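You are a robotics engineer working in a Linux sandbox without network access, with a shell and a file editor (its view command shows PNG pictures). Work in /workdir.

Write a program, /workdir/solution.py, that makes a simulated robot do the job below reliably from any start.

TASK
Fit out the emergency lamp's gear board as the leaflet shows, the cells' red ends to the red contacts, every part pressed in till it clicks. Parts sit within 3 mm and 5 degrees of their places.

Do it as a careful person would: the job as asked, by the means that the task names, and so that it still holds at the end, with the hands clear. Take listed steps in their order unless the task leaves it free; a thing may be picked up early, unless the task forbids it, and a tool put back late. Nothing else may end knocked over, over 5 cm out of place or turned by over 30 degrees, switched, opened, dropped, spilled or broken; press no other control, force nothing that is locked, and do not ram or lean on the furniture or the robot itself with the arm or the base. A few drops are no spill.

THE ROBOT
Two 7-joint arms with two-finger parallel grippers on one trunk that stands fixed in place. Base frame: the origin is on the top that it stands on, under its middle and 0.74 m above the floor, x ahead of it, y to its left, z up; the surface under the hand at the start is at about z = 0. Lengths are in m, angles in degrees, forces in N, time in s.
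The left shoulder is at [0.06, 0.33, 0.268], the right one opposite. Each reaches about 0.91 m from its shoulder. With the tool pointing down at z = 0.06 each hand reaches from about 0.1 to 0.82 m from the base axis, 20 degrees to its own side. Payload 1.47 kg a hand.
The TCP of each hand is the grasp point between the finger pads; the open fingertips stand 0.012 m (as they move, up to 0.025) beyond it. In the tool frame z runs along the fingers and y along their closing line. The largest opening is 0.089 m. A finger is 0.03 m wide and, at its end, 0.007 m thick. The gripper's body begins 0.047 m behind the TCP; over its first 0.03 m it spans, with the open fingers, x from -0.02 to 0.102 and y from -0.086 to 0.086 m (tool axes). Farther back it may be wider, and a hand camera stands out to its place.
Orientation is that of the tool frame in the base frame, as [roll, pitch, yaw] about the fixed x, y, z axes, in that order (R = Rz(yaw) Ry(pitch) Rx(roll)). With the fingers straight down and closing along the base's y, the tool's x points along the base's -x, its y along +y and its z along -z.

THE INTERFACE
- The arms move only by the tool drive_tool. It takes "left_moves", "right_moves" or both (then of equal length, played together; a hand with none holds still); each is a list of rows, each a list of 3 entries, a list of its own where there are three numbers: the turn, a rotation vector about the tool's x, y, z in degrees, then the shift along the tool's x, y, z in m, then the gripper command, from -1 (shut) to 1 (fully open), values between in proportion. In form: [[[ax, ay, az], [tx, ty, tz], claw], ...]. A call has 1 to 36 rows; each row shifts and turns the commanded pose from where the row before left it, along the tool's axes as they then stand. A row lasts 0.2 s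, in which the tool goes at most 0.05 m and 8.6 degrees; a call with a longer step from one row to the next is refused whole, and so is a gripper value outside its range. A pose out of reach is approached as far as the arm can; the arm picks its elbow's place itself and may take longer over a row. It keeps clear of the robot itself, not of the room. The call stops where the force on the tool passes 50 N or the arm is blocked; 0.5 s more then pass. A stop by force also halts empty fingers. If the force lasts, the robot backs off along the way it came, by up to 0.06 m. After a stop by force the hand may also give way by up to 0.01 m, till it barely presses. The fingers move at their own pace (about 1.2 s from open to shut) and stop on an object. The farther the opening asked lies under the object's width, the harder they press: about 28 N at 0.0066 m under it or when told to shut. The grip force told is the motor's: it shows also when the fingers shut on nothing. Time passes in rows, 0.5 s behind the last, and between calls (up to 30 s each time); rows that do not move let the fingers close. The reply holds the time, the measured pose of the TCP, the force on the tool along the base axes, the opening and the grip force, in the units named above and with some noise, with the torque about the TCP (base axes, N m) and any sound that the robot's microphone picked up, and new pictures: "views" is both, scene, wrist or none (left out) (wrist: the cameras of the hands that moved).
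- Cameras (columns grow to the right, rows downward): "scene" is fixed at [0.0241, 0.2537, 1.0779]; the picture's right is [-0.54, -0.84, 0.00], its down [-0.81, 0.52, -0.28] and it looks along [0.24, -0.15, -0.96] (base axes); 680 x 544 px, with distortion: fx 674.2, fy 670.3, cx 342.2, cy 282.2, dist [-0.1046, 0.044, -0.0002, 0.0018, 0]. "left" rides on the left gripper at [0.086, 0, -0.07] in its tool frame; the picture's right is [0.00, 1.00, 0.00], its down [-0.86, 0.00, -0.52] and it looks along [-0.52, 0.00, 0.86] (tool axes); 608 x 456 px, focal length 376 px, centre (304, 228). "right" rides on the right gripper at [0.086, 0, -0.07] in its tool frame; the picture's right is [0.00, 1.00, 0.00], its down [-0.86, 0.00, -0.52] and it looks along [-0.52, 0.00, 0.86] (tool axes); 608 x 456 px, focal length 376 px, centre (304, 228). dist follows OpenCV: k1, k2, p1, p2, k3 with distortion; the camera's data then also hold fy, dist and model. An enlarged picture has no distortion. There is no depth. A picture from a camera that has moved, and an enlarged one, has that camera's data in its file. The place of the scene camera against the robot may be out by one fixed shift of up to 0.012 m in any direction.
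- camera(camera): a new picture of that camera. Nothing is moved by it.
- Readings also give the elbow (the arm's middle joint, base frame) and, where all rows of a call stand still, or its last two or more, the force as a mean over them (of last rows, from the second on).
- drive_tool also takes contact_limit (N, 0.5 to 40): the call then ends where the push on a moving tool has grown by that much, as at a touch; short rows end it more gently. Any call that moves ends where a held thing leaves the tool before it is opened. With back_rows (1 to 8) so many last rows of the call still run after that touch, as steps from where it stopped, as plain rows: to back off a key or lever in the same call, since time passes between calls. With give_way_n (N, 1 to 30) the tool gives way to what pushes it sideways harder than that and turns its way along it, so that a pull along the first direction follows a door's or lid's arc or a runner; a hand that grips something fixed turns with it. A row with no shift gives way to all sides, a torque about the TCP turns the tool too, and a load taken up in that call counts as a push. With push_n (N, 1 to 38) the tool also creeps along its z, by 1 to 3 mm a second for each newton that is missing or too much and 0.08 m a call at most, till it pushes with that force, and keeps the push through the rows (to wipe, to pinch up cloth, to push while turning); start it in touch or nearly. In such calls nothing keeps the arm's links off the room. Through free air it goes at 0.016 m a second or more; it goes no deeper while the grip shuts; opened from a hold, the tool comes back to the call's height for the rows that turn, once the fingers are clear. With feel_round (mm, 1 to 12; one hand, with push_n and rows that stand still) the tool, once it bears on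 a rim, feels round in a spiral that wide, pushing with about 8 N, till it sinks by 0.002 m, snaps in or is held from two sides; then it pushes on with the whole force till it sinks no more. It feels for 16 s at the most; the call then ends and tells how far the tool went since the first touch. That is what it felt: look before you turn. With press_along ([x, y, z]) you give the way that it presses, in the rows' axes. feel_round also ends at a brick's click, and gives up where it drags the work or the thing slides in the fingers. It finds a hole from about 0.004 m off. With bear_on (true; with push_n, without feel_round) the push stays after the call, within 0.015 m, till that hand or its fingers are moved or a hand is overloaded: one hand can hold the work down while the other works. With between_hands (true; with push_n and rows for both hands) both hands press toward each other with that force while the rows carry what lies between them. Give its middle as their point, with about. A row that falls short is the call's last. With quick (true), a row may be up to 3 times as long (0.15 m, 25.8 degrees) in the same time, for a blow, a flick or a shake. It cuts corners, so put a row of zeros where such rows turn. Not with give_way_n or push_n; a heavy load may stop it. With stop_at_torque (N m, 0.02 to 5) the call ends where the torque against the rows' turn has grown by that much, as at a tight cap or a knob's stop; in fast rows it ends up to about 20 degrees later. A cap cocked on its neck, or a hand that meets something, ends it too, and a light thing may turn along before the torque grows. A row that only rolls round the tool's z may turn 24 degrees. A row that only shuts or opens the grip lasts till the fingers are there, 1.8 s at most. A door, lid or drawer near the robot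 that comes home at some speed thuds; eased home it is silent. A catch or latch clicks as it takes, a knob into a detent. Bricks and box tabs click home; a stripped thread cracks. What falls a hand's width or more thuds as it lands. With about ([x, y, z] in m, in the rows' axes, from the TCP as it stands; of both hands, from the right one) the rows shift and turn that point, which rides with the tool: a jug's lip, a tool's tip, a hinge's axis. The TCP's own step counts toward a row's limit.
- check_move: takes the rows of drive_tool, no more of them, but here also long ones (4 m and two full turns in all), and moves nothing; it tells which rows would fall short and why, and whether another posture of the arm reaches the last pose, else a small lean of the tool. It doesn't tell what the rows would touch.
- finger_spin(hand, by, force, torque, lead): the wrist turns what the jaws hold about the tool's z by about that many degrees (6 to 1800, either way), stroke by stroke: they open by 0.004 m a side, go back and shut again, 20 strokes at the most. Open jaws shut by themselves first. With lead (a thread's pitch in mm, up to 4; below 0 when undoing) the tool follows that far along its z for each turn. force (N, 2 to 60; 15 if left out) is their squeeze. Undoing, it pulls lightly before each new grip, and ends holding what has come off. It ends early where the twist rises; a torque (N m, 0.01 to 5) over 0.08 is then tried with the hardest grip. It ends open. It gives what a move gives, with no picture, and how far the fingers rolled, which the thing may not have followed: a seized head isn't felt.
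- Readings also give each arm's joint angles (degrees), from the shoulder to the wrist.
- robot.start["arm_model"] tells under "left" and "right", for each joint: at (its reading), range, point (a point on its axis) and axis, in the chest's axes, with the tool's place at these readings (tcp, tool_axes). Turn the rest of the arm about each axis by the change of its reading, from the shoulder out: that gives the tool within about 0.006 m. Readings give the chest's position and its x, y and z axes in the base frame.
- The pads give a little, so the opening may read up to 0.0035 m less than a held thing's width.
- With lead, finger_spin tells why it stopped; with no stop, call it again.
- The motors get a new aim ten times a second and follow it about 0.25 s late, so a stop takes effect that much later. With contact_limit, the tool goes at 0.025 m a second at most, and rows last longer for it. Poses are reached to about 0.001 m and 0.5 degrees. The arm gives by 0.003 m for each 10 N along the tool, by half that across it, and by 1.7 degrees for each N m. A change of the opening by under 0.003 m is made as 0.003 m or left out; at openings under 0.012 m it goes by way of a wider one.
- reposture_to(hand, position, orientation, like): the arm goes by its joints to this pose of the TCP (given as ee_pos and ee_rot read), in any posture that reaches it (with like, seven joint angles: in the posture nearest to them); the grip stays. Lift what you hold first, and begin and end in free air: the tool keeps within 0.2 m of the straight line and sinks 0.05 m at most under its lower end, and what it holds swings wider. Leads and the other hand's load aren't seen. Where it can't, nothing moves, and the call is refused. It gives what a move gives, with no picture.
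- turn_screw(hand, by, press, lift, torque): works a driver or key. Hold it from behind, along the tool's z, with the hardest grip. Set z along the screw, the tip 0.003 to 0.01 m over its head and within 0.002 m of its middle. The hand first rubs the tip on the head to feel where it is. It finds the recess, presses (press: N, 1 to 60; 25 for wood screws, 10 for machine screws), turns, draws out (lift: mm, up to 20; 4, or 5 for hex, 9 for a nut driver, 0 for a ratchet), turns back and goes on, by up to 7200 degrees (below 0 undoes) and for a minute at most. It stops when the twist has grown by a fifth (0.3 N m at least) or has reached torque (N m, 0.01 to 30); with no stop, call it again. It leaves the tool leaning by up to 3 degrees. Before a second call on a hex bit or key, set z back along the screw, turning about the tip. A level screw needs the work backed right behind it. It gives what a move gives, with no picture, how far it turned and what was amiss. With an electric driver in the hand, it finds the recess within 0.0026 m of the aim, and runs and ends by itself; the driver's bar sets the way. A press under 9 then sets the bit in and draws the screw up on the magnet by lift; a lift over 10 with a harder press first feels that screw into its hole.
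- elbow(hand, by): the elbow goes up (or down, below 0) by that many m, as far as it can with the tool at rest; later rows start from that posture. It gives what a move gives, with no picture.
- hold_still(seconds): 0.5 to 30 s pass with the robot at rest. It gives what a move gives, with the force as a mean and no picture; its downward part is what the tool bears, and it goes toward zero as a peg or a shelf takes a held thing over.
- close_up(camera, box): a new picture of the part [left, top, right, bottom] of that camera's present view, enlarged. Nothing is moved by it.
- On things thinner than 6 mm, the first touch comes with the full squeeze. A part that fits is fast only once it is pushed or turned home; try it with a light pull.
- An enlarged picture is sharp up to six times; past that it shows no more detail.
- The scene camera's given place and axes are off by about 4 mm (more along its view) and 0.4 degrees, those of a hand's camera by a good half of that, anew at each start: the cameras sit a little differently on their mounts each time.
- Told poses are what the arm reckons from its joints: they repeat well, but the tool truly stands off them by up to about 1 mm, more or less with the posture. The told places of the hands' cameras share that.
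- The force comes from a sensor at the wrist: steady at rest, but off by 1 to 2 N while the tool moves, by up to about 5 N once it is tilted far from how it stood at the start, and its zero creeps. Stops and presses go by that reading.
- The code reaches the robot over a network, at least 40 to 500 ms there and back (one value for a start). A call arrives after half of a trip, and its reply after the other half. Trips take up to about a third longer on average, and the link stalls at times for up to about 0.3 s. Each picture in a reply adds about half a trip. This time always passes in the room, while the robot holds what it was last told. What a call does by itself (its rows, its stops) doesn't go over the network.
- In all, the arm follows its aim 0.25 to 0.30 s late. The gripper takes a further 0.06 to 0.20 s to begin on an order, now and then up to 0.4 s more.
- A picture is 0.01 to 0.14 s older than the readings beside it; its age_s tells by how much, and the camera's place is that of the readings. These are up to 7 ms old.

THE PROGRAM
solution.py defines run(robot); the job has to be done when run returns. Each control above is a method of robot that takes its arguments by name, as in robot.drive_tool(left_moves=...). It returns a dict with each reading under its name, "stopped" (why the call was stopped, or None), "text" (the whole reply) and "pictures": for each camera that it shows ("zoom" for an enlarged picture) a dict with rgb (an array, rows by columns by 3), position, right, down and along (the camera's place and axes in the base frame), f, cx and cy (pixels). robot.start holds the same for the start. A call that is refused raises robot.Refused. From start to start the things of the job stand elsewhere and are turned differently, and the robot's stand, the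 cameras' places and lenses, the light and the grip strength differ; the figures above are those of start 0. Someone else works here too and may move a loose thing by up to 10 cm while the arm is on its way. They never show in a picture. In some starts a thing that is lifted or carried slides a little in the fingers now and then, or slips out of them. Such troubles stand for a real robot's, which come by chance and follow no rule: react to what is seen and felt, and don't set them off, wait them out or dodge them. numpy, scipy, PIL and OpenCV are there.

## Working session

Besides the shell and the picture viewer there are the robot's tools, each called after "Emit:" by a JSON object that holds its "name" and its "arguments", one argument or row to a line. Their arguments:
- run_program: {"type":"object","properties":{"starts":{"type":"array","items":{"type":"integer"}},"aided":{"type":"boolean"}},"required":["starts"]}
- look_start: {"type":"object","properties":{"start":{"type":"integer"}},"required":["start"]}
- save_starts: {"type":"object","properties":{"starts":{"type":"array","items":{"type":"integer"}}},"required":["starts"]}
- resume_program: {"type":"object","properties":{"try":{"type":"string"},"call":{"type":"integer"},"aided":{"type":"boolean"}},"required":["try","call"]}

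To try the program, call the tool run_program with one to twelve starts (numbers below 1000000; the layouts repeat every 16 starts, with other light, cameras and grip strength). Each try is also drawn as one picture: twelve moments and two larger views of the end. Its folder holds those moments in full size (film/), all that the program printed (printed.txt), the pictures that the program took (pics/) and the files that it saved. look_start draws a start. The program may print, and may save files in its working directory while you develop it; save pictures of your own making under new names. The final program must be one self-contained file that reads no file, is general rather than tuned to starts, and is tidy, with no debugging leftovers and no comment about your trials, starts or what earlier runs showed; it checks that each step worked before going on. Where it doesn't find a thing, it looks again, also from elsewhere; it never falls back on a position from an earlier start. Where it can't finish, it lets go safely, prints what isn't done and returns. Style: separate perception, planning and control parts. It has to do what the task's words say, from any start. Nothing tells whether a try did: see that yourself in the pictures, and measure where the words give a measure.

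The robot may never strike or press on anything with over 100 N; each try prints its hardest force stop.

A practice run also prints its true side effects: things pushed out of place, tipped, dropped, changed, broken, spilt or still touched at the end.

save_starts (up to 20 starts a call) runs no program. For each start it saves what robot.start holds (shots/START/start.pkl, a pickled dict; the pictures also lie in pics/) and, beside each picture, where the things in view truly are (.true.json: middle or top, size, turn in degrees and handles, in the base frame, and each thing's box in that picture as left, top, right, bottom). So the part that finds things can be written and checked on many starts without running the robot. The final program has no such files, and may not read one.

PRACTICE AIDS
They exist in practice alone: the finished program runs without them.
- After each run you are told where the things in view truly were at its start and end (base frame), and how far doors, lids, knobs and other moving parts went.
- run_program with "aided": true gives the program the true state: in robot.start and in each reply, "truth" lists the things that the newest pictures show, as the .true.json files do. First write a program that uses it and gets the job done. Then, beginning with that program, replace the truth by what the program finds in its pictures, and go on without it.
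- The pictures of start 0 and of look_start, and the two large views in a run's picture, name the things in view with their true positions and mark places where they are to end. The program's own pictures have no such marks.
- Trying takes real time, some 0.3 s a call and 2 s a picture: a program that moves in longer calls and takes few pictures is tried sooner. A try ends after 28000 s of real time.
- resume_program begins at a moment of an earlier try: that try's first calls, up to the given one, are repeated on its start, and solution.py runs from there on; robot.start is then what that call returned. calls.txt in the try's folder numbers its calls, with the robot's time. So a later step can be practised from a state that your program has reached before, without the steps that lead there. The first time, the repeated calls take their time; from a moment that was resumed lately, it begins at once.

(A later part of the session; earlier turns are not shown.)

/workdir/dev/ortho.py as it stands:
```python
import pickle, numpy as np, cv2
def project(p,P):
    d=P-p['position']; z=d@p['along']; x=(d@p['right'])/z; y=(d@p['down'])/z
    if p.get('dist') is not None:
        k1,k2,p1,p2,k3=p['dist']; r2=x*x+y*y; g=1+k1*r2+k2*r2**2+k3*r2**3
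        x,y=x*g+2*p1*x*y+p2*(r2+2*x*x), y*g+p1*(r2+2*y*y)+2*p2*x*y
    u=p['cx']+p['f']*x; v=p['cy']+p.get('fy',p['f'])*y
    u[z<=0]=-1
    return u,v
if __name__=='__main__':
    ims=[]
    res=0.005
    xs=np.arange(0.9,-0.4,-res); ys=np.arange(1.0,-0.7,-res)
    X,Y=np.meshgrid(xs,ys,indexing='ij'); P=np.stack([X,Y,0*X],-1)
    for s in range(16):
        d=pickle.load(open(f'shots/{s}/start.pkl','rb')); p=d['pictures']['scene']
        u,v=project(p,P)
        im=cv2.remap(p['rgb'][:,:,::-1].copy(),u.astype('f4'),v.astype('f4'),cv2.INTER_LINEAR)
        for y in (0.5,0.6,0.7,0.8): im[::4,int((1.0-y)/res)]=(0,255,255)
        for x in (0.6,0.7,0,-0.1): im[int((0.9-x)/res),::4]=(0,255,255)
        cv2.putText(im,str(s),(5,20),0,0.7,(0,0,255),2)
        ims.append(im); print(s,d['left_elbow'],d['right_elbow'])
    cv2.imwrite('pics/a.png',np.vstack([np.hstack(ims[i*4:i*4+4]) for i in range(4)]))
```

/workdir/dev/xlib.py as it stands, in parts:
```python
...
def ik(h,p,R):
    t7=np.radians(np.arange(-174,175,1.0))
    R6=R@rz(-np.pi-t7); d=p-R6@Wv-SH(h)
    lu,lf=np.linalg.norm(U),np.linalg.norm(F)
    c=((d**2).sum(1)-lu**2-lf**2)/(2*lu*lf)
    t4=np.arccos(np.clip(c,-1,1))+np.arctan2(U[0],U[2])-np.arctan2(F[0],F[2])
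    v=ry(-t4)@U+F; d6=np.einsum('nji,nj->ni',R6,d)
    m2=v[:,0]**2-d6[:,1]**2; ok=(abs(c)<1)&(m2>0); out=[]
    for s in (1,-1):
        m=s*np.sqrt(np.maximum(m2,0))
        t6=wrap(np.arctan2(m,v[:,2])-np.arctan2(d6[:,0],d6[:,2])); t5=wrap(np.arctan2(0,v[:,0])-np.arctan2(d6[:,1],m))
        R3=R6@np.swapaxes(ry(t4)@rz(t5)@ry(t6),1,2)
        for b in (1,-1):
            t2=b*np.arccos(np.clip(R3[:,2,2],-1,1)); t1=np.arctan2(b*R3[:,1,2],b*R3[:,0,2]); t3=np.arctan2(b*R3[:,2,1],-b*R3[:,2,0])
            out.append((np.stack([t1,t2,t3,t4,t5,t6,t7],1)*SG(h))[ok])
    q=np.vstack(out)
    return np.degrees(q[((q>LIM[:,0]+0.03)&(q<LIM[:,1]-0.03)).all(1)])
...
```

View /workdir/pics/a.png

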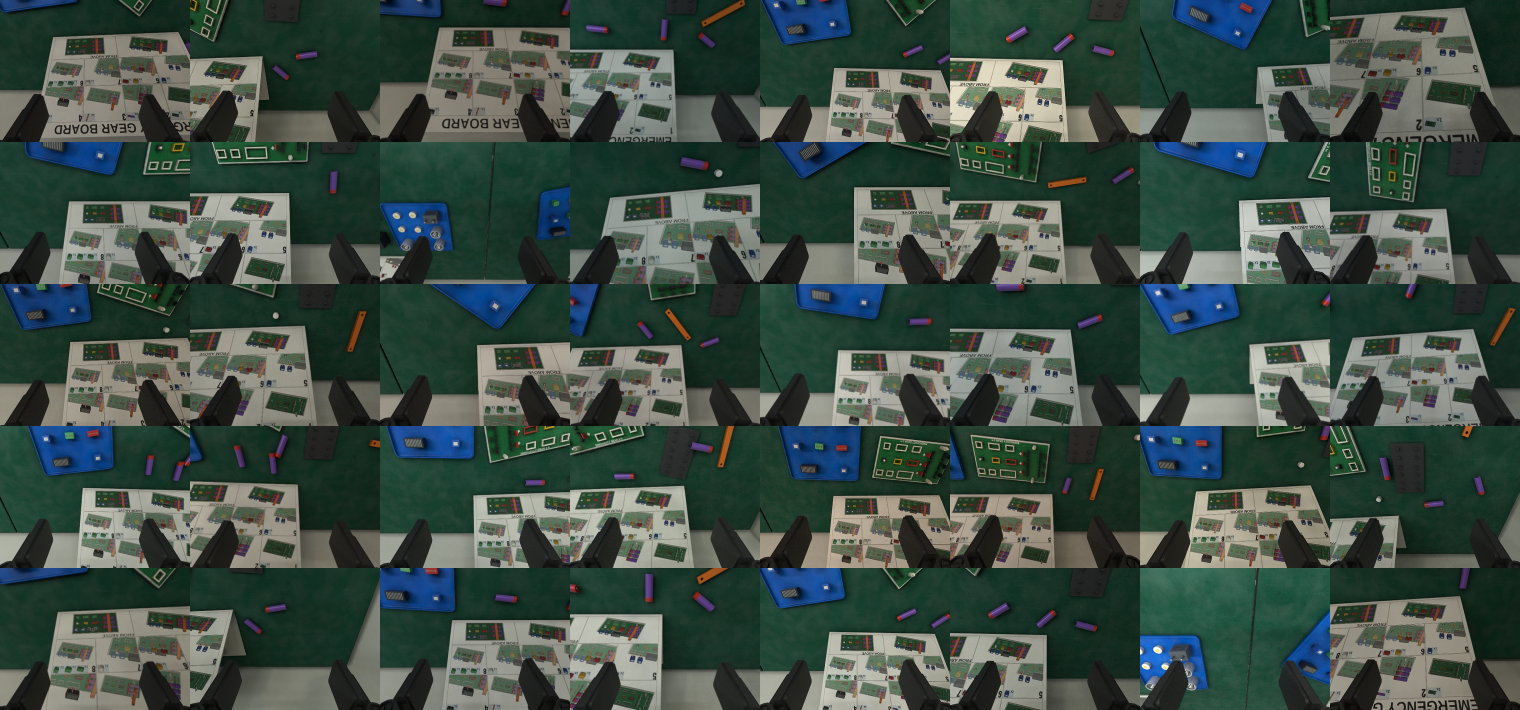

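```bash
cd /workdir; cat > src/10_geometry.py <<'EOF'
"""Fits out the emergency lamp's gear board with two arms and their hand cameras.

The file has these parts: geometry helpers, the product as the leaflet shows it,
perception, planning, control, and the job that ties them together.
Lengths are in metres and angles in radians; a pose is a 4 x 4 matrix.
"""
import itertools
from dataclasses import dataclass, field

import cv2
import numpy as np
from scipy.spatial.transform import Rotation

# =============================================================================
# Geometry
# =============================================================================

MM = 0.001
DEG = np.pi / 180
X_AXIS, Y_AXIS, Z_AXIS = np.eye(3)


def shift(x=0.0, y=0.0, z=0.0):
    """A translation; the arguments may be arrays."""
    offset = np.stack(np.broadcast_arrays(x, y, z), -1)
    pose = np.tile(np.eye(4), offset.shape[:-1] + (1, 1))
    pose[..., :3, 3] = offset
    return pose


def turn(axis, angle):
    """A rotation about the axis "x", "y" or "z"; the angle may be an array."""
    i, j = {"x": (1, 2), "y": (2, 0), "z": (0, 1)}[axis]
    pose = np.tile(np.eye(4), np.shape(angle) + (1, 1))
    pose[..., i, i] = pose[..., j, j] = np.cos(angle)
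    pose[..., j, i] = np.sin(angle)
    pose[..., i, j] = -np.sin(angle)
    return pose


def make_pose(rotation, position):
    pose = shift(*position)
    pose[:3, :3] = rotation.as_matrix()
    return pose


def step_pose(step):
    """The pose for six numbers: a shift and a rotation vector."""
    return make_pose(Rotation.from_rotvec(step[3:]), step[:3])


def pose_step(pose):
    return np.r_[pose[:3, 3], Rotation.from_matrix(pose[:3, :3]).as_rotvec()]


def inverse(pose):
    return np.linalg.inv(pose)


def apply(pose, points):
    """Points moved by one pose, or by each of many."""
    points = np.asarray(points, float)
    if points.ndim == 1:
        return pose[..., :3, :3] @ points + pose[..., :3, 3]
    return points @ np.swapaxes(pose[..., :3, :3], -1, -2) + pose[..., None, :3, 3]


def place_of(pose):
    return pose[..., :3, 3]


def heading_of(pose):
    return np.arctan2(pose[1, 0], pose[0, 0])


def tilt_of(pose):
    return np.arccos(np.clip(pose[2, 2], -1, 1))


def gap_between(first, second):
    """Distance and angle between two poses."""
    step = pose_step(inverse(first) @ second)
    return norm(step[:3]), norm(step[3:])


def raised(pose, height):
    return shift(z=height) @ pose


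def norm(vectors):
    return np.linalg.norm(vectors, axis=-1)


def unit(vectors):
    vectors = np.asarray(vectors, float)
    return vectors / (norm(vectors)[..., None] + 1e-12)


def wrap(angle):
    return (angle + np.pi) % (2 * np.pi) - np.pi


def box_distance(points, low, high):
    """Signed distance of points from an axis-aligned box."""
    excess = np.maximum(np.asarray(low) - points, points - np.asarray(high))
    return norm(np.maximum(excess, 0)) + np.minimum(excess.max(-1), 0)


def box_hides(eye, points, low, high):
    """Whether an axis-aligned box lies between the eye and each point."""
    ray = points - eye
    ray = np.where(np.abs(ray) < 1e-9, 1e-9, ray)
    near, far = (low - eye) / ray, (high - eye) / ray
    return np.maximum(np.minimum(near, far).max(-1), 0) < np.minimum(np.maximum(near, far).min(-1), 1)


EOF
cat > src/40_robot.py <<'EOF'
# =============================================================================
# Planning: the arms, the room, and the ways through it
# =============================================================================

SIDES = ("left", "right")
POINTING_DOWN = turn("x", np.pi)
UPPER_ARM = np.array([0.0525, 0.0, 0.293])
FOREARM = np.array([-0.0775, 0.0, 0.3425])
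WRIST = np.array([-0.076, 0.0, 0.2473])
CAMERA_MOUNT = shift(0.086, 0.0, -0.07) @ turn("y", -31.1 * DEG) @ turn("z", 90 * DEG)

# Capsules round the right arm's links as (link, one end, other end, radius); link 7 is the tool.
LINK_CAPSULES = [
    (0, (0, 0, -0.268), (0, 0, -0.06), 0.048),
    (0, (0, 0, -0.31), (0, 0, -0.31), 0.082),
    (1, (0, -0.008, 0), (0, 0.03, 0), 0.050),
    (2, (0, 0.075, 0), (0, 0.075, 0.09), 0.048),
    (2, (0, 0.06, 0.11), (0, 0, 0.16), 0.046),
    (3, (0, 0, 0.19), (0.0525, 0, 0.293), 0.048),
    (4, (0, -0.07, 0), (-0.0775, -0.06, 0.07), 0.047),
    (4, (-0.0775, -0.03, 0.08), (-0.0775, 0, 0.16), 0.044),
    (5, (0, -0.01, -0.15), (0, -0.07, -0.09), 0.040),
    (5, (0, -0.07, -0.05), (0, -0.06, 0), 0.040),
    (6, (0, -0.02, 0), (-0.076, 0, 0), 0.042),
    (6, (-0.076, 0, -0.02), (-0.076, 0, 0.08), 0.044),
    (7, (0, -0.012, -0.115), (0, 0.012, -0.115), 0.042),
    (7, (0, -0.025, -0.075), (0, 0.025, -0.075), 0.028),
    (7, (0.045, 0, -0.10), (0.086, 0, -0.075), 0.021),
]
TRUNK_CAPSULES = [
    ((0, 0, 0.01), (0, 0, 0.06), 0.052),
    ((0.045, 0, 0.095), (-0.08, 0, 0.095), 0.032),
    ((0, 0, 0.10), (-0.20, 0, 0.80), 0.028),
]


def capsule_balls(start, end, radius):
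    """Rows of centre and radius that cover a capsule."""
    count = 1 + int(np.ceil(norm(np.subtract(end, start)) / radius))
    return np.c_[np.linspace(start, end, count), np.full(count, radius)]


TRUNK_BALLS = np.vstack([capsule_balls(*capsule) for capsule in TRUNK_CAPSULES])


def tip_reach(opening):
    """How far the fingertips stand beyond the TCP; they swing forward as they shut."""
    return np.interp(opening, [0.0, 0.02, 0.031, 0.045, 0.067, 0.089],
                     [0.0248, 0.0252, 0.0248, 0.0235, 0.0195, 0.0155])


def finger_boxes(opening):
    """The fingers as boxes (low, high) in the tool frame, from the tips up."""
    tip, inner = tip_reach(opening), opening / 2
    boxes = []
    for half_width, thickness, top, bottom in ((0.015, 0.007, 0.020, 0.0), (0.015, 0.014, 0.045, 0.020),
                                               (0.020, 0.042, 0.085, 0.045)):
        for y_low, y_high in ((inner, inner + thickness), (-inner - thickness, -inner)):
            boxes.append((np.array([-half_width, y_low, tip - top]), np.array([half_width, y_high, tip - bottom])))
    return boxes


def finger_balls(opening):
    tip, inner = tip_reach(opening), opening / 2
    return np.array([[0, side * (inner + out), tip - up, radius] for side in (-1, 1)
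                     for out, up, radius in ((0.003, 0.014, 0.016), (0.008, 0.038, 0.017), (0.020, 0.068, 0.023))])


def hand_pose(position, heading, lean=0.0):
    """A tool pointing down, its camera on the heading's side; a positive lean lifts the camera."""
    return shift(*position) @ turn("z", heading) @ POINTING_DOWN @ turn("y", lean)


class Chain:
    """Kinematics and outline of one arm. The left arm mirrors the right one."""

    def __init__(self, side, start):
        model = start["arm_model"][side]
        self.mirror = np.sign(model["axis"][0][2])
        self.signs = np.array([self.mirror, 1] * 3 + [self.mirror])
        self.shoulder = np.add(model["point"][0], start["chest position"])
        self.limits = np.array(model["range"]) * DEG
        balls = [(link, ball * [1, self.mirror, 1, 1])
                 for link, *capsule in LINK_CAPSULES for ball in capsule_balls(*capsule)]
        self.ball_links = np.array([link for link, _ in balls])
        self.link_balls = np.array([ball for _, ball in balls])

    def frames(self, joints):
        """The frames of the foot, the six links and the tool, for one posture or many."""
        a = np.moveaxis(np.asarray(joints) * self.signs, -1, 0)
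        steps = [turn("z", a[0]), turn("y", a[1]), turn("z", a[2]), shift(*UPPER_ARM) @ turn("y", a[3]),
                 shift(*FOREARM) @ turn("z", a[4]), turn("y", a[5]), shift(*WRIST) @ turn("z", a[6] + np.pi)]
        foot = np.broadcast_to(shift(*self.shoulder), steps[0].shape)
        return np.stack(list(itertools.accumulate(steps, np.matmul, initial=foot)), -3)

    def tool(self, joints):
        return self.frames(joints)[..., 7, :, :]

    def balls(self, joints, extra):
        """Centres, radii and link numbers of the outline, with extra balls given in the tool frame."""
        balls, links = np.vstack([self.link_balls, extra]), np.r_[self.ball_links, np.full(len(extra), 7)]
        frames = self.frames(joints)[..., links, :3, :]
        return np.einsum("...kij,kj->...ki", frames[..., :3], balls[:, :3]) + frames[..., 3], balls[:, 3], links

    def postures(self, pose, margin=7 * DEG):
        """The elbow-up postures that reach a pose, sampled along the last joint."""
        a7 = np.arange(-174, 175, 2) * DEG
        wrist = pose @ turn("z", -np.pi - a7) @ shift(*-WRIST)
        span = place_of(wrist) - self.shoulder
        upper, fore = norm(UPPER_ARM), norm(FOREARM)
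        bend = (norm(span) ** 2 - upper ** 2 - fore ** 2) / (2 * upper * fore)
        a4 = (np.arccos(np.clip(bend, -1, 1)) + np.arctan2(UPPER_ARM[0], UPPER_ARM[2])
              - np.arctan2(FOREARM[0], FOREARM[2]))
        from_elbow = apply(turn("y", -a4), UPPER_ARM) + FOREARM
        from_wrist = np.einsum("nji,nj->ni", wrist[:, :3, :3], span)
        square = from_elbow[:, 0] ** 2 - from_wrist[:, 1] ** 2
        across = np.sign(from_elbow[:, 0]) * np.sqrt(np.maximum(square, 0))
        found = []
        for reach in (across, -across):
            a6 = wrap(np.arctan2(reach, from_elbow[:, 2]) - np.arctan2(from_wrist[:, 0], from_wrist[:, 2]))
            a5 = wrap(np.arctan2(0, from_elbow[:, 0]) - np.arctan2(from_wrist[:, 1], reach))
            rest = wrist @ turn("y", -a6) @ turn("z", -a5) @ turn("y", -a4)
            for way in (1, -1):
                a1 = np.arctan2(way * rest[:, 1, 2], way * rest[:, 0, 2])
                a2 = way * np.arccos(np.clip(rest[:, 2, 2], -1, 1))
                a3 = np.arctan2(way * rest[:, 2, 1], -way * rest[:, 2, 0])
                joints = np.stack([a1, a2, a3, a4, a5, a6, a7], 1) * self.signs
                found.append(joints[(np.abs(bend) < 0.98) & (square > 0)])
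        joints = np.vstack(found)
        margins = np.where(np.arange(7) == 3, margin / 4, margin)
        within = ((joints > self.limits[:, 0] + margins) & (joints < self.limits[:, 1] - margins)).all(1)
        return joints[within & (np.abs(joints[:, [2, 4]]) < 110 * DEG).all(1)]


EOF
cat > build.sh <<'EOF'
#!/bin/bash
cd /workdir; cat src/*.py > dev/sol.py
if [ "$1" == "final" ]; then cp dev/sol.py solution.py; fi
EOF
chmod +x build.sh; ./build.sh; cd dev; cat > arm_ov.py <<'EOF'
from sol import *
import pickle,sys
from ortho import project
ims=[]
for s in map(int,sys.argv[1:]):
    d=pickle.load(open(f'/workdir/shots/{s}/start.pkl','rb')); p=d['pictures']['scene']; im=p['rgb'][:,:,::-1].copy(); m=np.zeros(im.shape[:2],np.uint8)
    def ball(P,R):
        u,v=project(p,P); z=(P-p['position'])@p['along']
        for a,b,c,r in zip(u,v,z,R):
            if c>0.1 and abs(a)<2000 and abs(b)<2000: cv2.circle(m,(int(a),int(b)),int(r*p['f']/c),1,-1)
    for h in SIDES:
        ch=Chain(h,d); c,r,l=ch.balls(np.radians(d[h+'_joint angles']),finger_balls(0.089)); ball(c,r)
    ball(TRUNK_BALLS[:,:3],TRUNK_BALLS[:,3])
    cv2.drawContours(im,cv2.findContours(m,cv2.RETR_LIST,cv2.CHAIN_APPROX_NONE)[0],-1,(0,0,255),1)
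    ims.append(im)
cv2.imwrite('/workdir/pics/a.png',np.vstack([np.hstack(ims[:2]),np.hstack(ims[2:])]))
ch=Chain('left',d); c,r,l=ch.balls(np.radians([55.5,-62.2,-41.1,158.3,0.5,46.8,40.0]),finger_balls(0.089)); print((c[:,1]+r).max(), l[np.argmax(c[:,1]+r)])
p=d['pictures']['left']; print(np.round(inverse(ch.tool(np.radians(d['left_joint angles'])))@make_pose(Rotation.from_matrix(np.array([p['right'],p['down'],p['along']]).T),p['position']),3), CAMERA_MOUNT.round(3))
EOF
python3 arm_ov.py 14 12 11 9
```

```text
0.6424051372354166 4
[[ 0.001 -0.855 -0.518  0.086]
 [ 1.     0.001 -0.001 -0.001]
 [ 0.001 -0.518  0.855 -0.071]
 [ 0.     0.     0.     1.   ]] [[ 0.    -0.856 -0.517  0.086]
 [ 1.     0.     0.     0.   ]
 [ 0.    -0.517  0.856 -0.07 ]
 [ 0.     0.     0.     1.   ]]
```

View /workdir/pics/a.png

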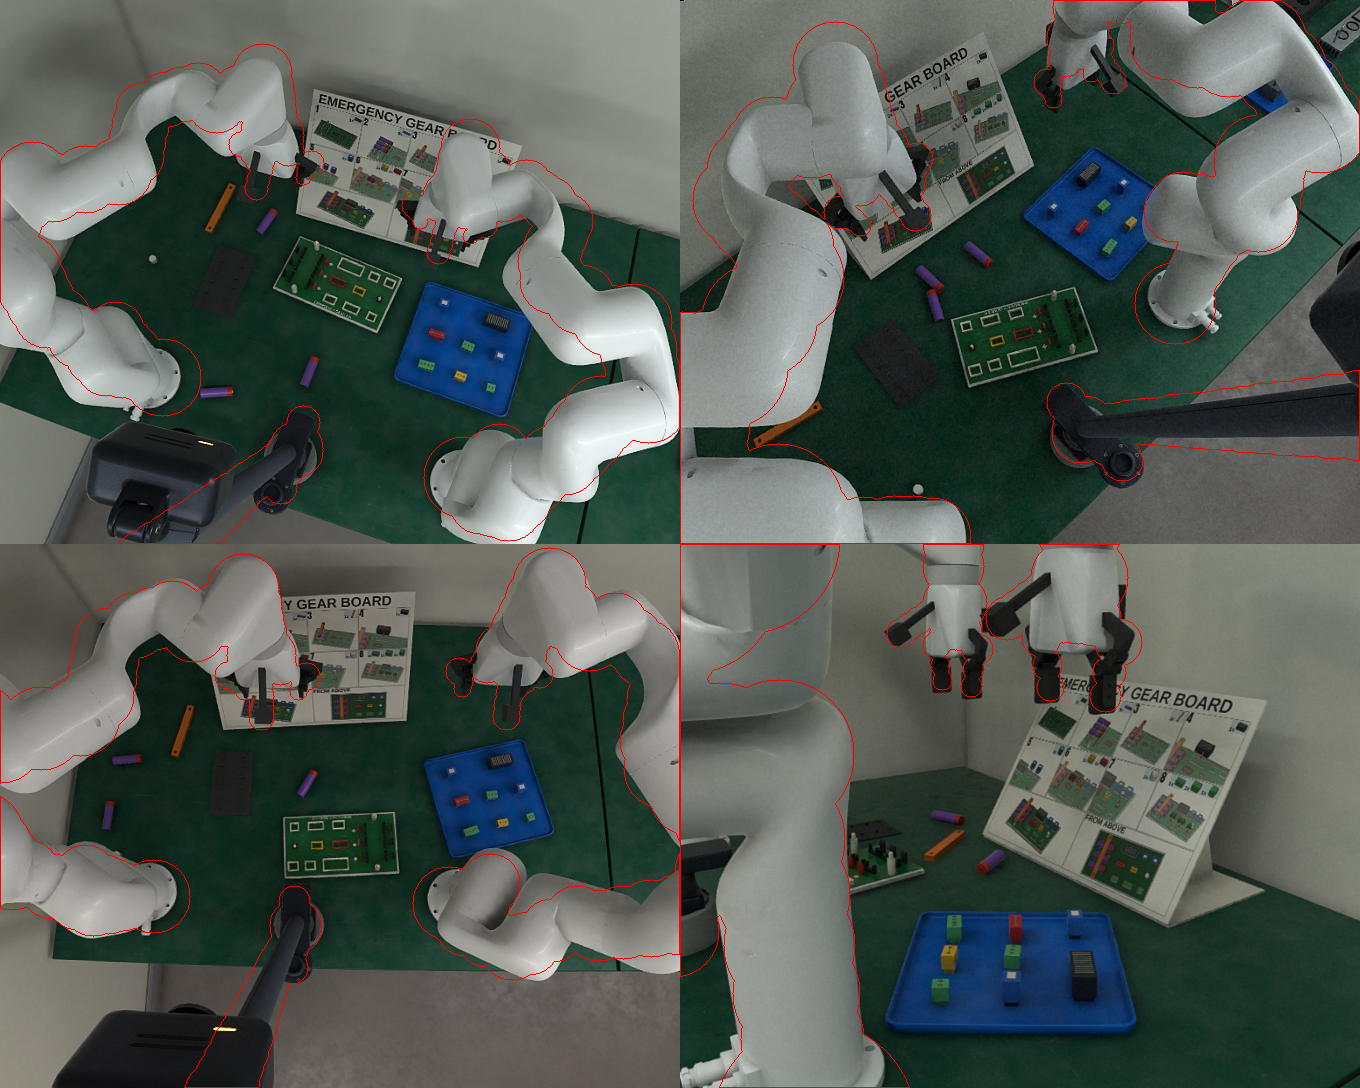

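```bash
cd /workdir && ls -la . src dev data && cat build.sh && cat src/10_geometry.py && cat src/40_robot.py
```

```text
.:
total 48
drwxr-xr-x  9 agent agent 4096 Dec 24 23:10 .
drwxr-xr-x 22 root  root  4096 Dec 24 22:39 ..
-rwxr-xr-x  1 agent agent  110 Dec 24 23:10 build.sh
drwxr-xr-x  2 agent agent 4096 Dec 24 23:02 data
drwxr-xr-x  3 agent agent 4096 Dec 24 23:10 dev
-rw-r--r--  1 agent agent  670 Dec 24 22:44 mont.py
drwxr-xr-x  2 agent agent 4096 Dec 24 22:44 pics
drwxr-xr-x  8 agent agent 4096 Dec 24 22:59 runs
drwxr-xr-x 38 agent agent 4096 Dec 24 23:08 shots
-rw-r--r--  1 agent agent 1778 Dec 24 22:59 solution.py
drwxr-xr-x  2 agent agent 4096 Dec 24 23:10 src
drwxr-xr-x  3 agent agent 4096 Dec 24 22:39 start0

data:
total 55016
drwxr-xr-x 2 agent agent     4096 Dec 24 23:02 .
drwxr-xr-x 9 agent agent     4096 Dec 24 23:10 ..
-rw-r--r-- 1 agent agent 29413863 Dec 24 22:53 board4.pkl
-rw-r--r-- 1 agent agent     6765 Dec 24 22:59 boardfit.pkl
-rw-r--r-- 1 agent agent 26900917 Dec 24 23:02 parts4.pkl

dev:
total 64
drwxr-xr-x 3 agent agent  4096 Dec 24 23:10 .
drwxr-xr-x 9 agent agent  4096 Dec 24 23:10 ..
drwxr-xr-x 2 agent agent  4096 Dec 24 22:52 __pycache__
-rw-r--r-- 1 agent agent  1213 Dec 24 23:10 arm_ov.py
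-rw-r--r-- 1 agent agent  3727 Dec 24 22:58 boardfit.py
-rw-r--r-- 1 agent agent  1548 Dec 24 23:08 cols.py
-rw-r--r-- 1 agent agent  4625 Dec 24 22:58 fit0.py
-rw-r--r-- 1 agent agent   908 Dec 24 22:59 he.py
-rw-r--r-- 1 agent agent  1146 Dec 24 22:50 ortho.py
-rw-r--r-- 1 agent agent   851 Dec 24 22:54 rect.py
-rw-r--r-- 1 agent agent 10087 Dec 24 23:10 sol.py
-rw-r--r-- 1 agent agent  5222 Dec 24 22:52 xlib.py

src:
total 20
drwxr-xr-x 2 agent agent 4096 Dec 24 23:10 .
drwxr-xr-x 9 agent agent 4096 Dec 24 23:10 ..
-rw-r--r-- 1 agent agent 3276 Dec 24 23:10 10_geometry.py
-rw-r--r-- 1 agent agent 6811 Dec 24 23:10 40_robot.py
#!/bin/bash
cd /workdir; cat src/*.py > dev/sol.py
if [ "$1" == "final" ]; then cp dev/sol.py solution.py; fi
"""Fits out the emergency lamp's gear board with two arms and their hand cameras.

The file has these parts: geometry helpers, the product as the leaflet shows it,
perception, planning, control, and the job that ties them together.
Lengths are in metres and angles in radians; a pose is a 4 x 4 matrix.
"""
import itertools
from dataclasses import dataclass, field

import cv2
import numpy as np
from scipy.spatial.transform import Rotation

# =============================================================================
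# Geometry
# =============================================================================

MM = 0.001
DEG = np.pi / 180
X_AXIS, Y_AXIS, Z_AXIS = np.eye(3)


def shift(x=0.0, y=0.0, z=0.0):
    """A translation; the arguments may be arrays."""
    offset = np.stack(np.broadcast_arrays(x, y, z), -1)
    pose = np.tile(np.eye(4), offset.shape[:-1] + (1, 1))
    pose[..., :3, 3] = offset
    return pose


def turn(axis, angle):
    """A rotation about the axis "x", "y" or "z"; the angle may be an array."""
    i, j = {"x": (1, 2), "y": (2, 0), "z": (0, 1)}[axis]
    pose = np.tile(np.eye(4), np.shape(angle) + (1, 1))
    pose[..., i, i] = pose[..., j, j] = np.cos(angle)
    pose[..., j, i] = np.sin(angle)
    pose[..., i, j] = -np.sin(angle)
    return pose


def make_pose(rotation, position):
    pose = shift(*position)
    pose[:3, :3] = rotation.as_matrix()
    return pose


def step_pose(step):
    """The pose for six numbers: a shift and a rotation vector."""
    return make_pose(Rotation.from_rotvec(step[3:]), step[:3])


def pose_step(pose):
    return np.r_[pose[:3, 3], Rotation.from_matrix(pose[:3, :3]).as_rotvec()]


def inverse(pose):
    return np.linalg.inv(pose)


def apply(pose, points):
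    """Points moved by one pose, or by each of many."""
    points = np.asarray(points, float)
    if points.ndim == 1:
        return pose[..., :3, :3] @ points + pose[..., :3, 3]
    return points @ np.swapaxes(pose[..., :3, :3], -1, -2) + pose[..., None, :3, 3]


def place_of(pose):
    return pose[..., :3, 3]


def heading_of(pose):
    return np.arctan2(pose[1, 0], pose[0, 0])


def tilt_of(pose):
    return np.arccos(np.clip(pose[2, 2], -1, 1))


def gap_between(first, second):
    """Distance and angle between two poses."""
    step = pose_step(inverse(first) @ second)
    return norm(step[:3]), norm(step[3:])


def raised(pose, height):
    return shift(z=height) @ pose


def norm(vectors):
    return np.linalg.norm(vectors, axis=-1)


def unit(vectors):
    vectors = np.asarray(vectors, float)
    return vectors / (norm(vectors)[..., None] + 1e-12)


def wrap(angle):
    return (angle + np.pi) % (2 * np.pi) - np.pi


def box_distance(points, low, high):
    """Signed distance of points from an axis-aligned box."""
    excess = np.maximum(np.asarray(low) - points, points - np.asarray(high))
    return norm(np.maximum(excess, 0)) + np.minimum(excess.max(-1), 0)


def box_hides(eye, points, low, high):
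    """Whether an axis-aligned box lies between the eye and each point."""
    ray = points - eye
    ray = np.where(np.abs(ray) < 1e-9, 1e-9, ray)
    near, far = (low - eye) / ray, (high - eye) / ray
    return np.maximum(np.minimum(near, far).max(-1), 0) < np.minimum(np.maximum(near, far).min(-1), 1)


# =============================================================================
# Planning: the arms, the room, and the ways through it
# =============================================================================

SIDES = ("left", "right")
POINTING_DOWN = turn("x", np.pi)
UPPER_ARM = np.array([0.0525, 0.0, 0.293])
FOREARM = np.array([-0.0775, 0.0, 0.3425])
WRIST = np.array([-0.076, 0.0, 0.2473])
CAMERA_MOUNT = shift(0.086, 0.0, -0.07) @ turn("y", -31.1 * DEG) @ turn("z", 90 * DEG)

# Capsules round the right arm's links as (link, one end, other end, radius); link 7 is the tool.
LINK_CAPSULES = [
    (0, (0, 0, -0.268), (0, 0, -0.06), 0.048),
    (0, (0, 0, -0.31), (0, 0, -0.31), 0.082),
    (1, (0, -0.008, 0), (0, 0.03, 0), 0.050),
    (2, (0, 0.075, 0), (0, 0.075, 0.09), 0.048),
    (2, (0, 0.06, 0.11), (0, 0, 0.16), 0.046),
    (3, (0, 0, 0.19), (0.0525, 0, 0.293), 0.048),
    (4, (0, -0.07, 0), (-0.0775, -0.06, 0.07), 0.047),
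    (4, (-0.0775, -0.03, 0.08), (-0.0775, 0, 0.16), 0.044),
    (5, (0, -0.01, -0.15), (0, -0.07, -0.09), 0.040),
    (5, (0, -0.07, -0.05), (0, -0.06, 0), 0.040),
    (6, (0, -0.02, 0), (-0.076, 0, 0), 0.042),
    (6, (-0.076, 0, -0.02), (-0.076, 0, 0.08), 0.044),
    (7, (0, -0.012, -0.115), (0, 0.012, -0.115), 0.042),
    (7, (0, -0.025, -0.075), (0, 0.025, -0.075), 0.028),
    (7, (0.045, 0, -0.10), (0.086, 0, -0.075), 0.021),
]
TRUNK_CAPSULES = [
    ((0, 0, 0.01), (0, 0, 0.06), 0.052),
    ((0.045, 0, 0.095), (-0.08, 0, 0.095), 0.032),
    ((0, 0, 0.10), (-0.20, 0, 0.80), 0.028),
]


def capsule_balls(start, end, radius):
    """Rows of centre and radius that cover a capsule."""
    count = 1 + int(np.ceil(norm(np.subtract(end, start)) / radius))
    return np.c_[np.linspace(start, end, count), np.full(count, radius)]


TRUNK_BALLS = np.vstack([capsule_balls(*capsule) for capsule in TRUNK_CAPSULES])


def tip_reach(opening):
    """How far the fingertips stand beyond the TCP; they swing forward as they shut."""
    return np.interp(opening, [0.0, 0.02, 0.031, 0.045, 0.067, 0.089],
                     [0.0248, 0.0252, 0.0248, 0.0235, 0.0195, 0.0155])


def finger_boxes(opening):
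    """The fingers as boxes (low, high) in the tool frame, from the tips up."""
    tip, inner = tip_reach(opening), opening / 2
    boxes = []
    for half_width, thickness, top, bottom in ((0.015, 0.007, 0.020, 0.0), (0.015, 0.014, 0.045, 0.020),
                                               (0.020, 0.042, 0.085, 0.045)):
        for y_low, y_high in ((inner, inner + thickness), (-inner - thickness, -inner)):
            boxes.append((np.array([-half_width, y_low, tip - top]), np.array([half_width, y_high, tip - bottom])))
    return boxes


def finger_balls(opening):
    tip, inner = tip_reach(opening), opening / 2
    return np.array([[0, side * (inner + out), tip - up, radius] for side in (-1, 1)
                     for out, up, radius in ((0.003, 0.014, 0.016), (0.008, 0.038, 0.017), (0.020, 0.068, 0.023))])


def hand_pose(position, heading, lean=0.0):
    """A tool pointing down, its camera on the heading's side; a positive lean lifts the camera."""
    return shift(*position) @ turn("z", heading) @ POINTING_DOWN @ turn("y", lean)


class Chain:
    """Kinematics and outline of one arm. The left arm mirrors the right one."""

    def __init__(self, side, start):
        model = start["arm_model"][side]
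        self.mirror = np.sign(model["axis"][0][2])
        self.signs = np.array([self.mirror, 1] * 3 + [self.mirror])
        self.shoulder = np.add(model["point"][0], start["chest position"])
        self.limits = np.array(model["range"]) * DEG
        balls = [(link, ball * [1, self.mirror, 1, 1])
                 for link, *capsule in LINK_CAPSULES for ball in capsule_balls(*capsule)]
        self.ball_links = np.array([link for link, _ in balls])
        self.link_balls = np.array([ball for _, ball in balls])

    def frames(self, joints):
        """The frames of the foot, the six links and the tool, for one posture or many."""
        a = np.moveaxis(np.asarray(joints) * self.signs, -1, 0)
        steps = [turn("z", a[0]), turn("y", a[1]), turn("z", a[2]), shift(*UPPER_ARM) @ turn("y", a[3]),
                 shift(*FOREARM) @ turn("z", a[4]), turn("y", a[5]), shift(*WRIST) @ turn("z", a[6] + np.pi)]
        foot = np.broadcast_to(shift(*self.shoulder), steps[0].shape)
        return np.stack(list(itertools.accumulate(steps, np.matmul, initial=foot)), -3)

    def tool(self, joints):
        return self.frames(joints)[..., 7, :, :]

    def balls(self, joints, extra):
        """Centres, radii and link numbers of the outline, with extra balls given in the tool frame."""
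        balls, links = np.vstack([self.link_balls, extra]), np.r_[self.ball_links, np.full(len(extra), 7)]
        frames = self.frames(joints)[..., links, :3, :]
        return np.einsum("...kij,kj->...ki", frames[..., :3], balls[:, :3]) + frames[..., 3], balls[:, 3], links

    def postures(self, pose, margin=7 * DEG):
        """The elbow-up postures that reach a pose, sampled along the last joint."""
        a7 = np.arange(-174, 175, 2) * DEG
        wrist = pose @ turn("z", -np.pi - a7) @ shift(*-WRIST)
        span = place_of(wrist) - self.shoulder
        upper, fore = norm(UPPER_ARM), norm(FOREARM)
        bend = (norm(span) ** 2 - upper ** 2 - fore ** 2) / (2 * upper * fore)
        a4 = (np.arccos(np.clip(bend, -1, 1)) + np.arctan2(UPPER_ARM[0], UPPER_ARM[2])
              - np.arctan2(FOREARM[0], FOREARM[2]))
        from_elbow = apply(turn("y", -a4), UPPER_ARM) + FOREARM
        from_wrist = np.einsum("nji,nj->ni", wrist[:, :3, :3], span)
        square = from_elbow[:, 0] ** 2 - from_wrist[:, 1] ** 2
        across = np.sign(from_elbow[:, 0]) * np.sqrt(np.maximum(square, 0))
        found = []
        for reach in (across, -across):
            a6 = wrap(np.arctan2(reach, from_elbow[:, 2]) - np.arctan2(from_wrist[:, 0], from_wrist[:, 2]))
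            a5 = wrap(np.arctan2(0, from_elbow[:, 0]) - np.arctan2(from_wrist[:, 1], reach))
            rest = wrist @ turn("y", -a6) @ turn("z", -a5) @ turn("y", -a4)
            for way in (1, -1):
                a1 = np.arctan2(way * rest[:, 1, 2], way * rest[:, 0, 2])
                a2 = way * np.arccos(np.clip(rest[:, 2, 2], -1, 1))
                a3 = np.arctan2(way * rest[:, 2, 1], -way * rest[:, 2, 0])
                joints = np.stack([a1, a2, a3, a4, a5, a6, a7], 1) * self.signs
                found.append(joints[(np.abs(bend) < 0.98) & (square > 0)])
        joints = np.vstack(found)
        margins = np.where(np.arange(7) == 3, margin / 4, margin)
        within = ((joints > self.limits[:, 0] + margins) & (joints < self.limits[:, 1] - margins)).all(1)
        return joints[within & (np.abs(joints[:, [2, 4]]) < 110 * DEG).all(1)]
```

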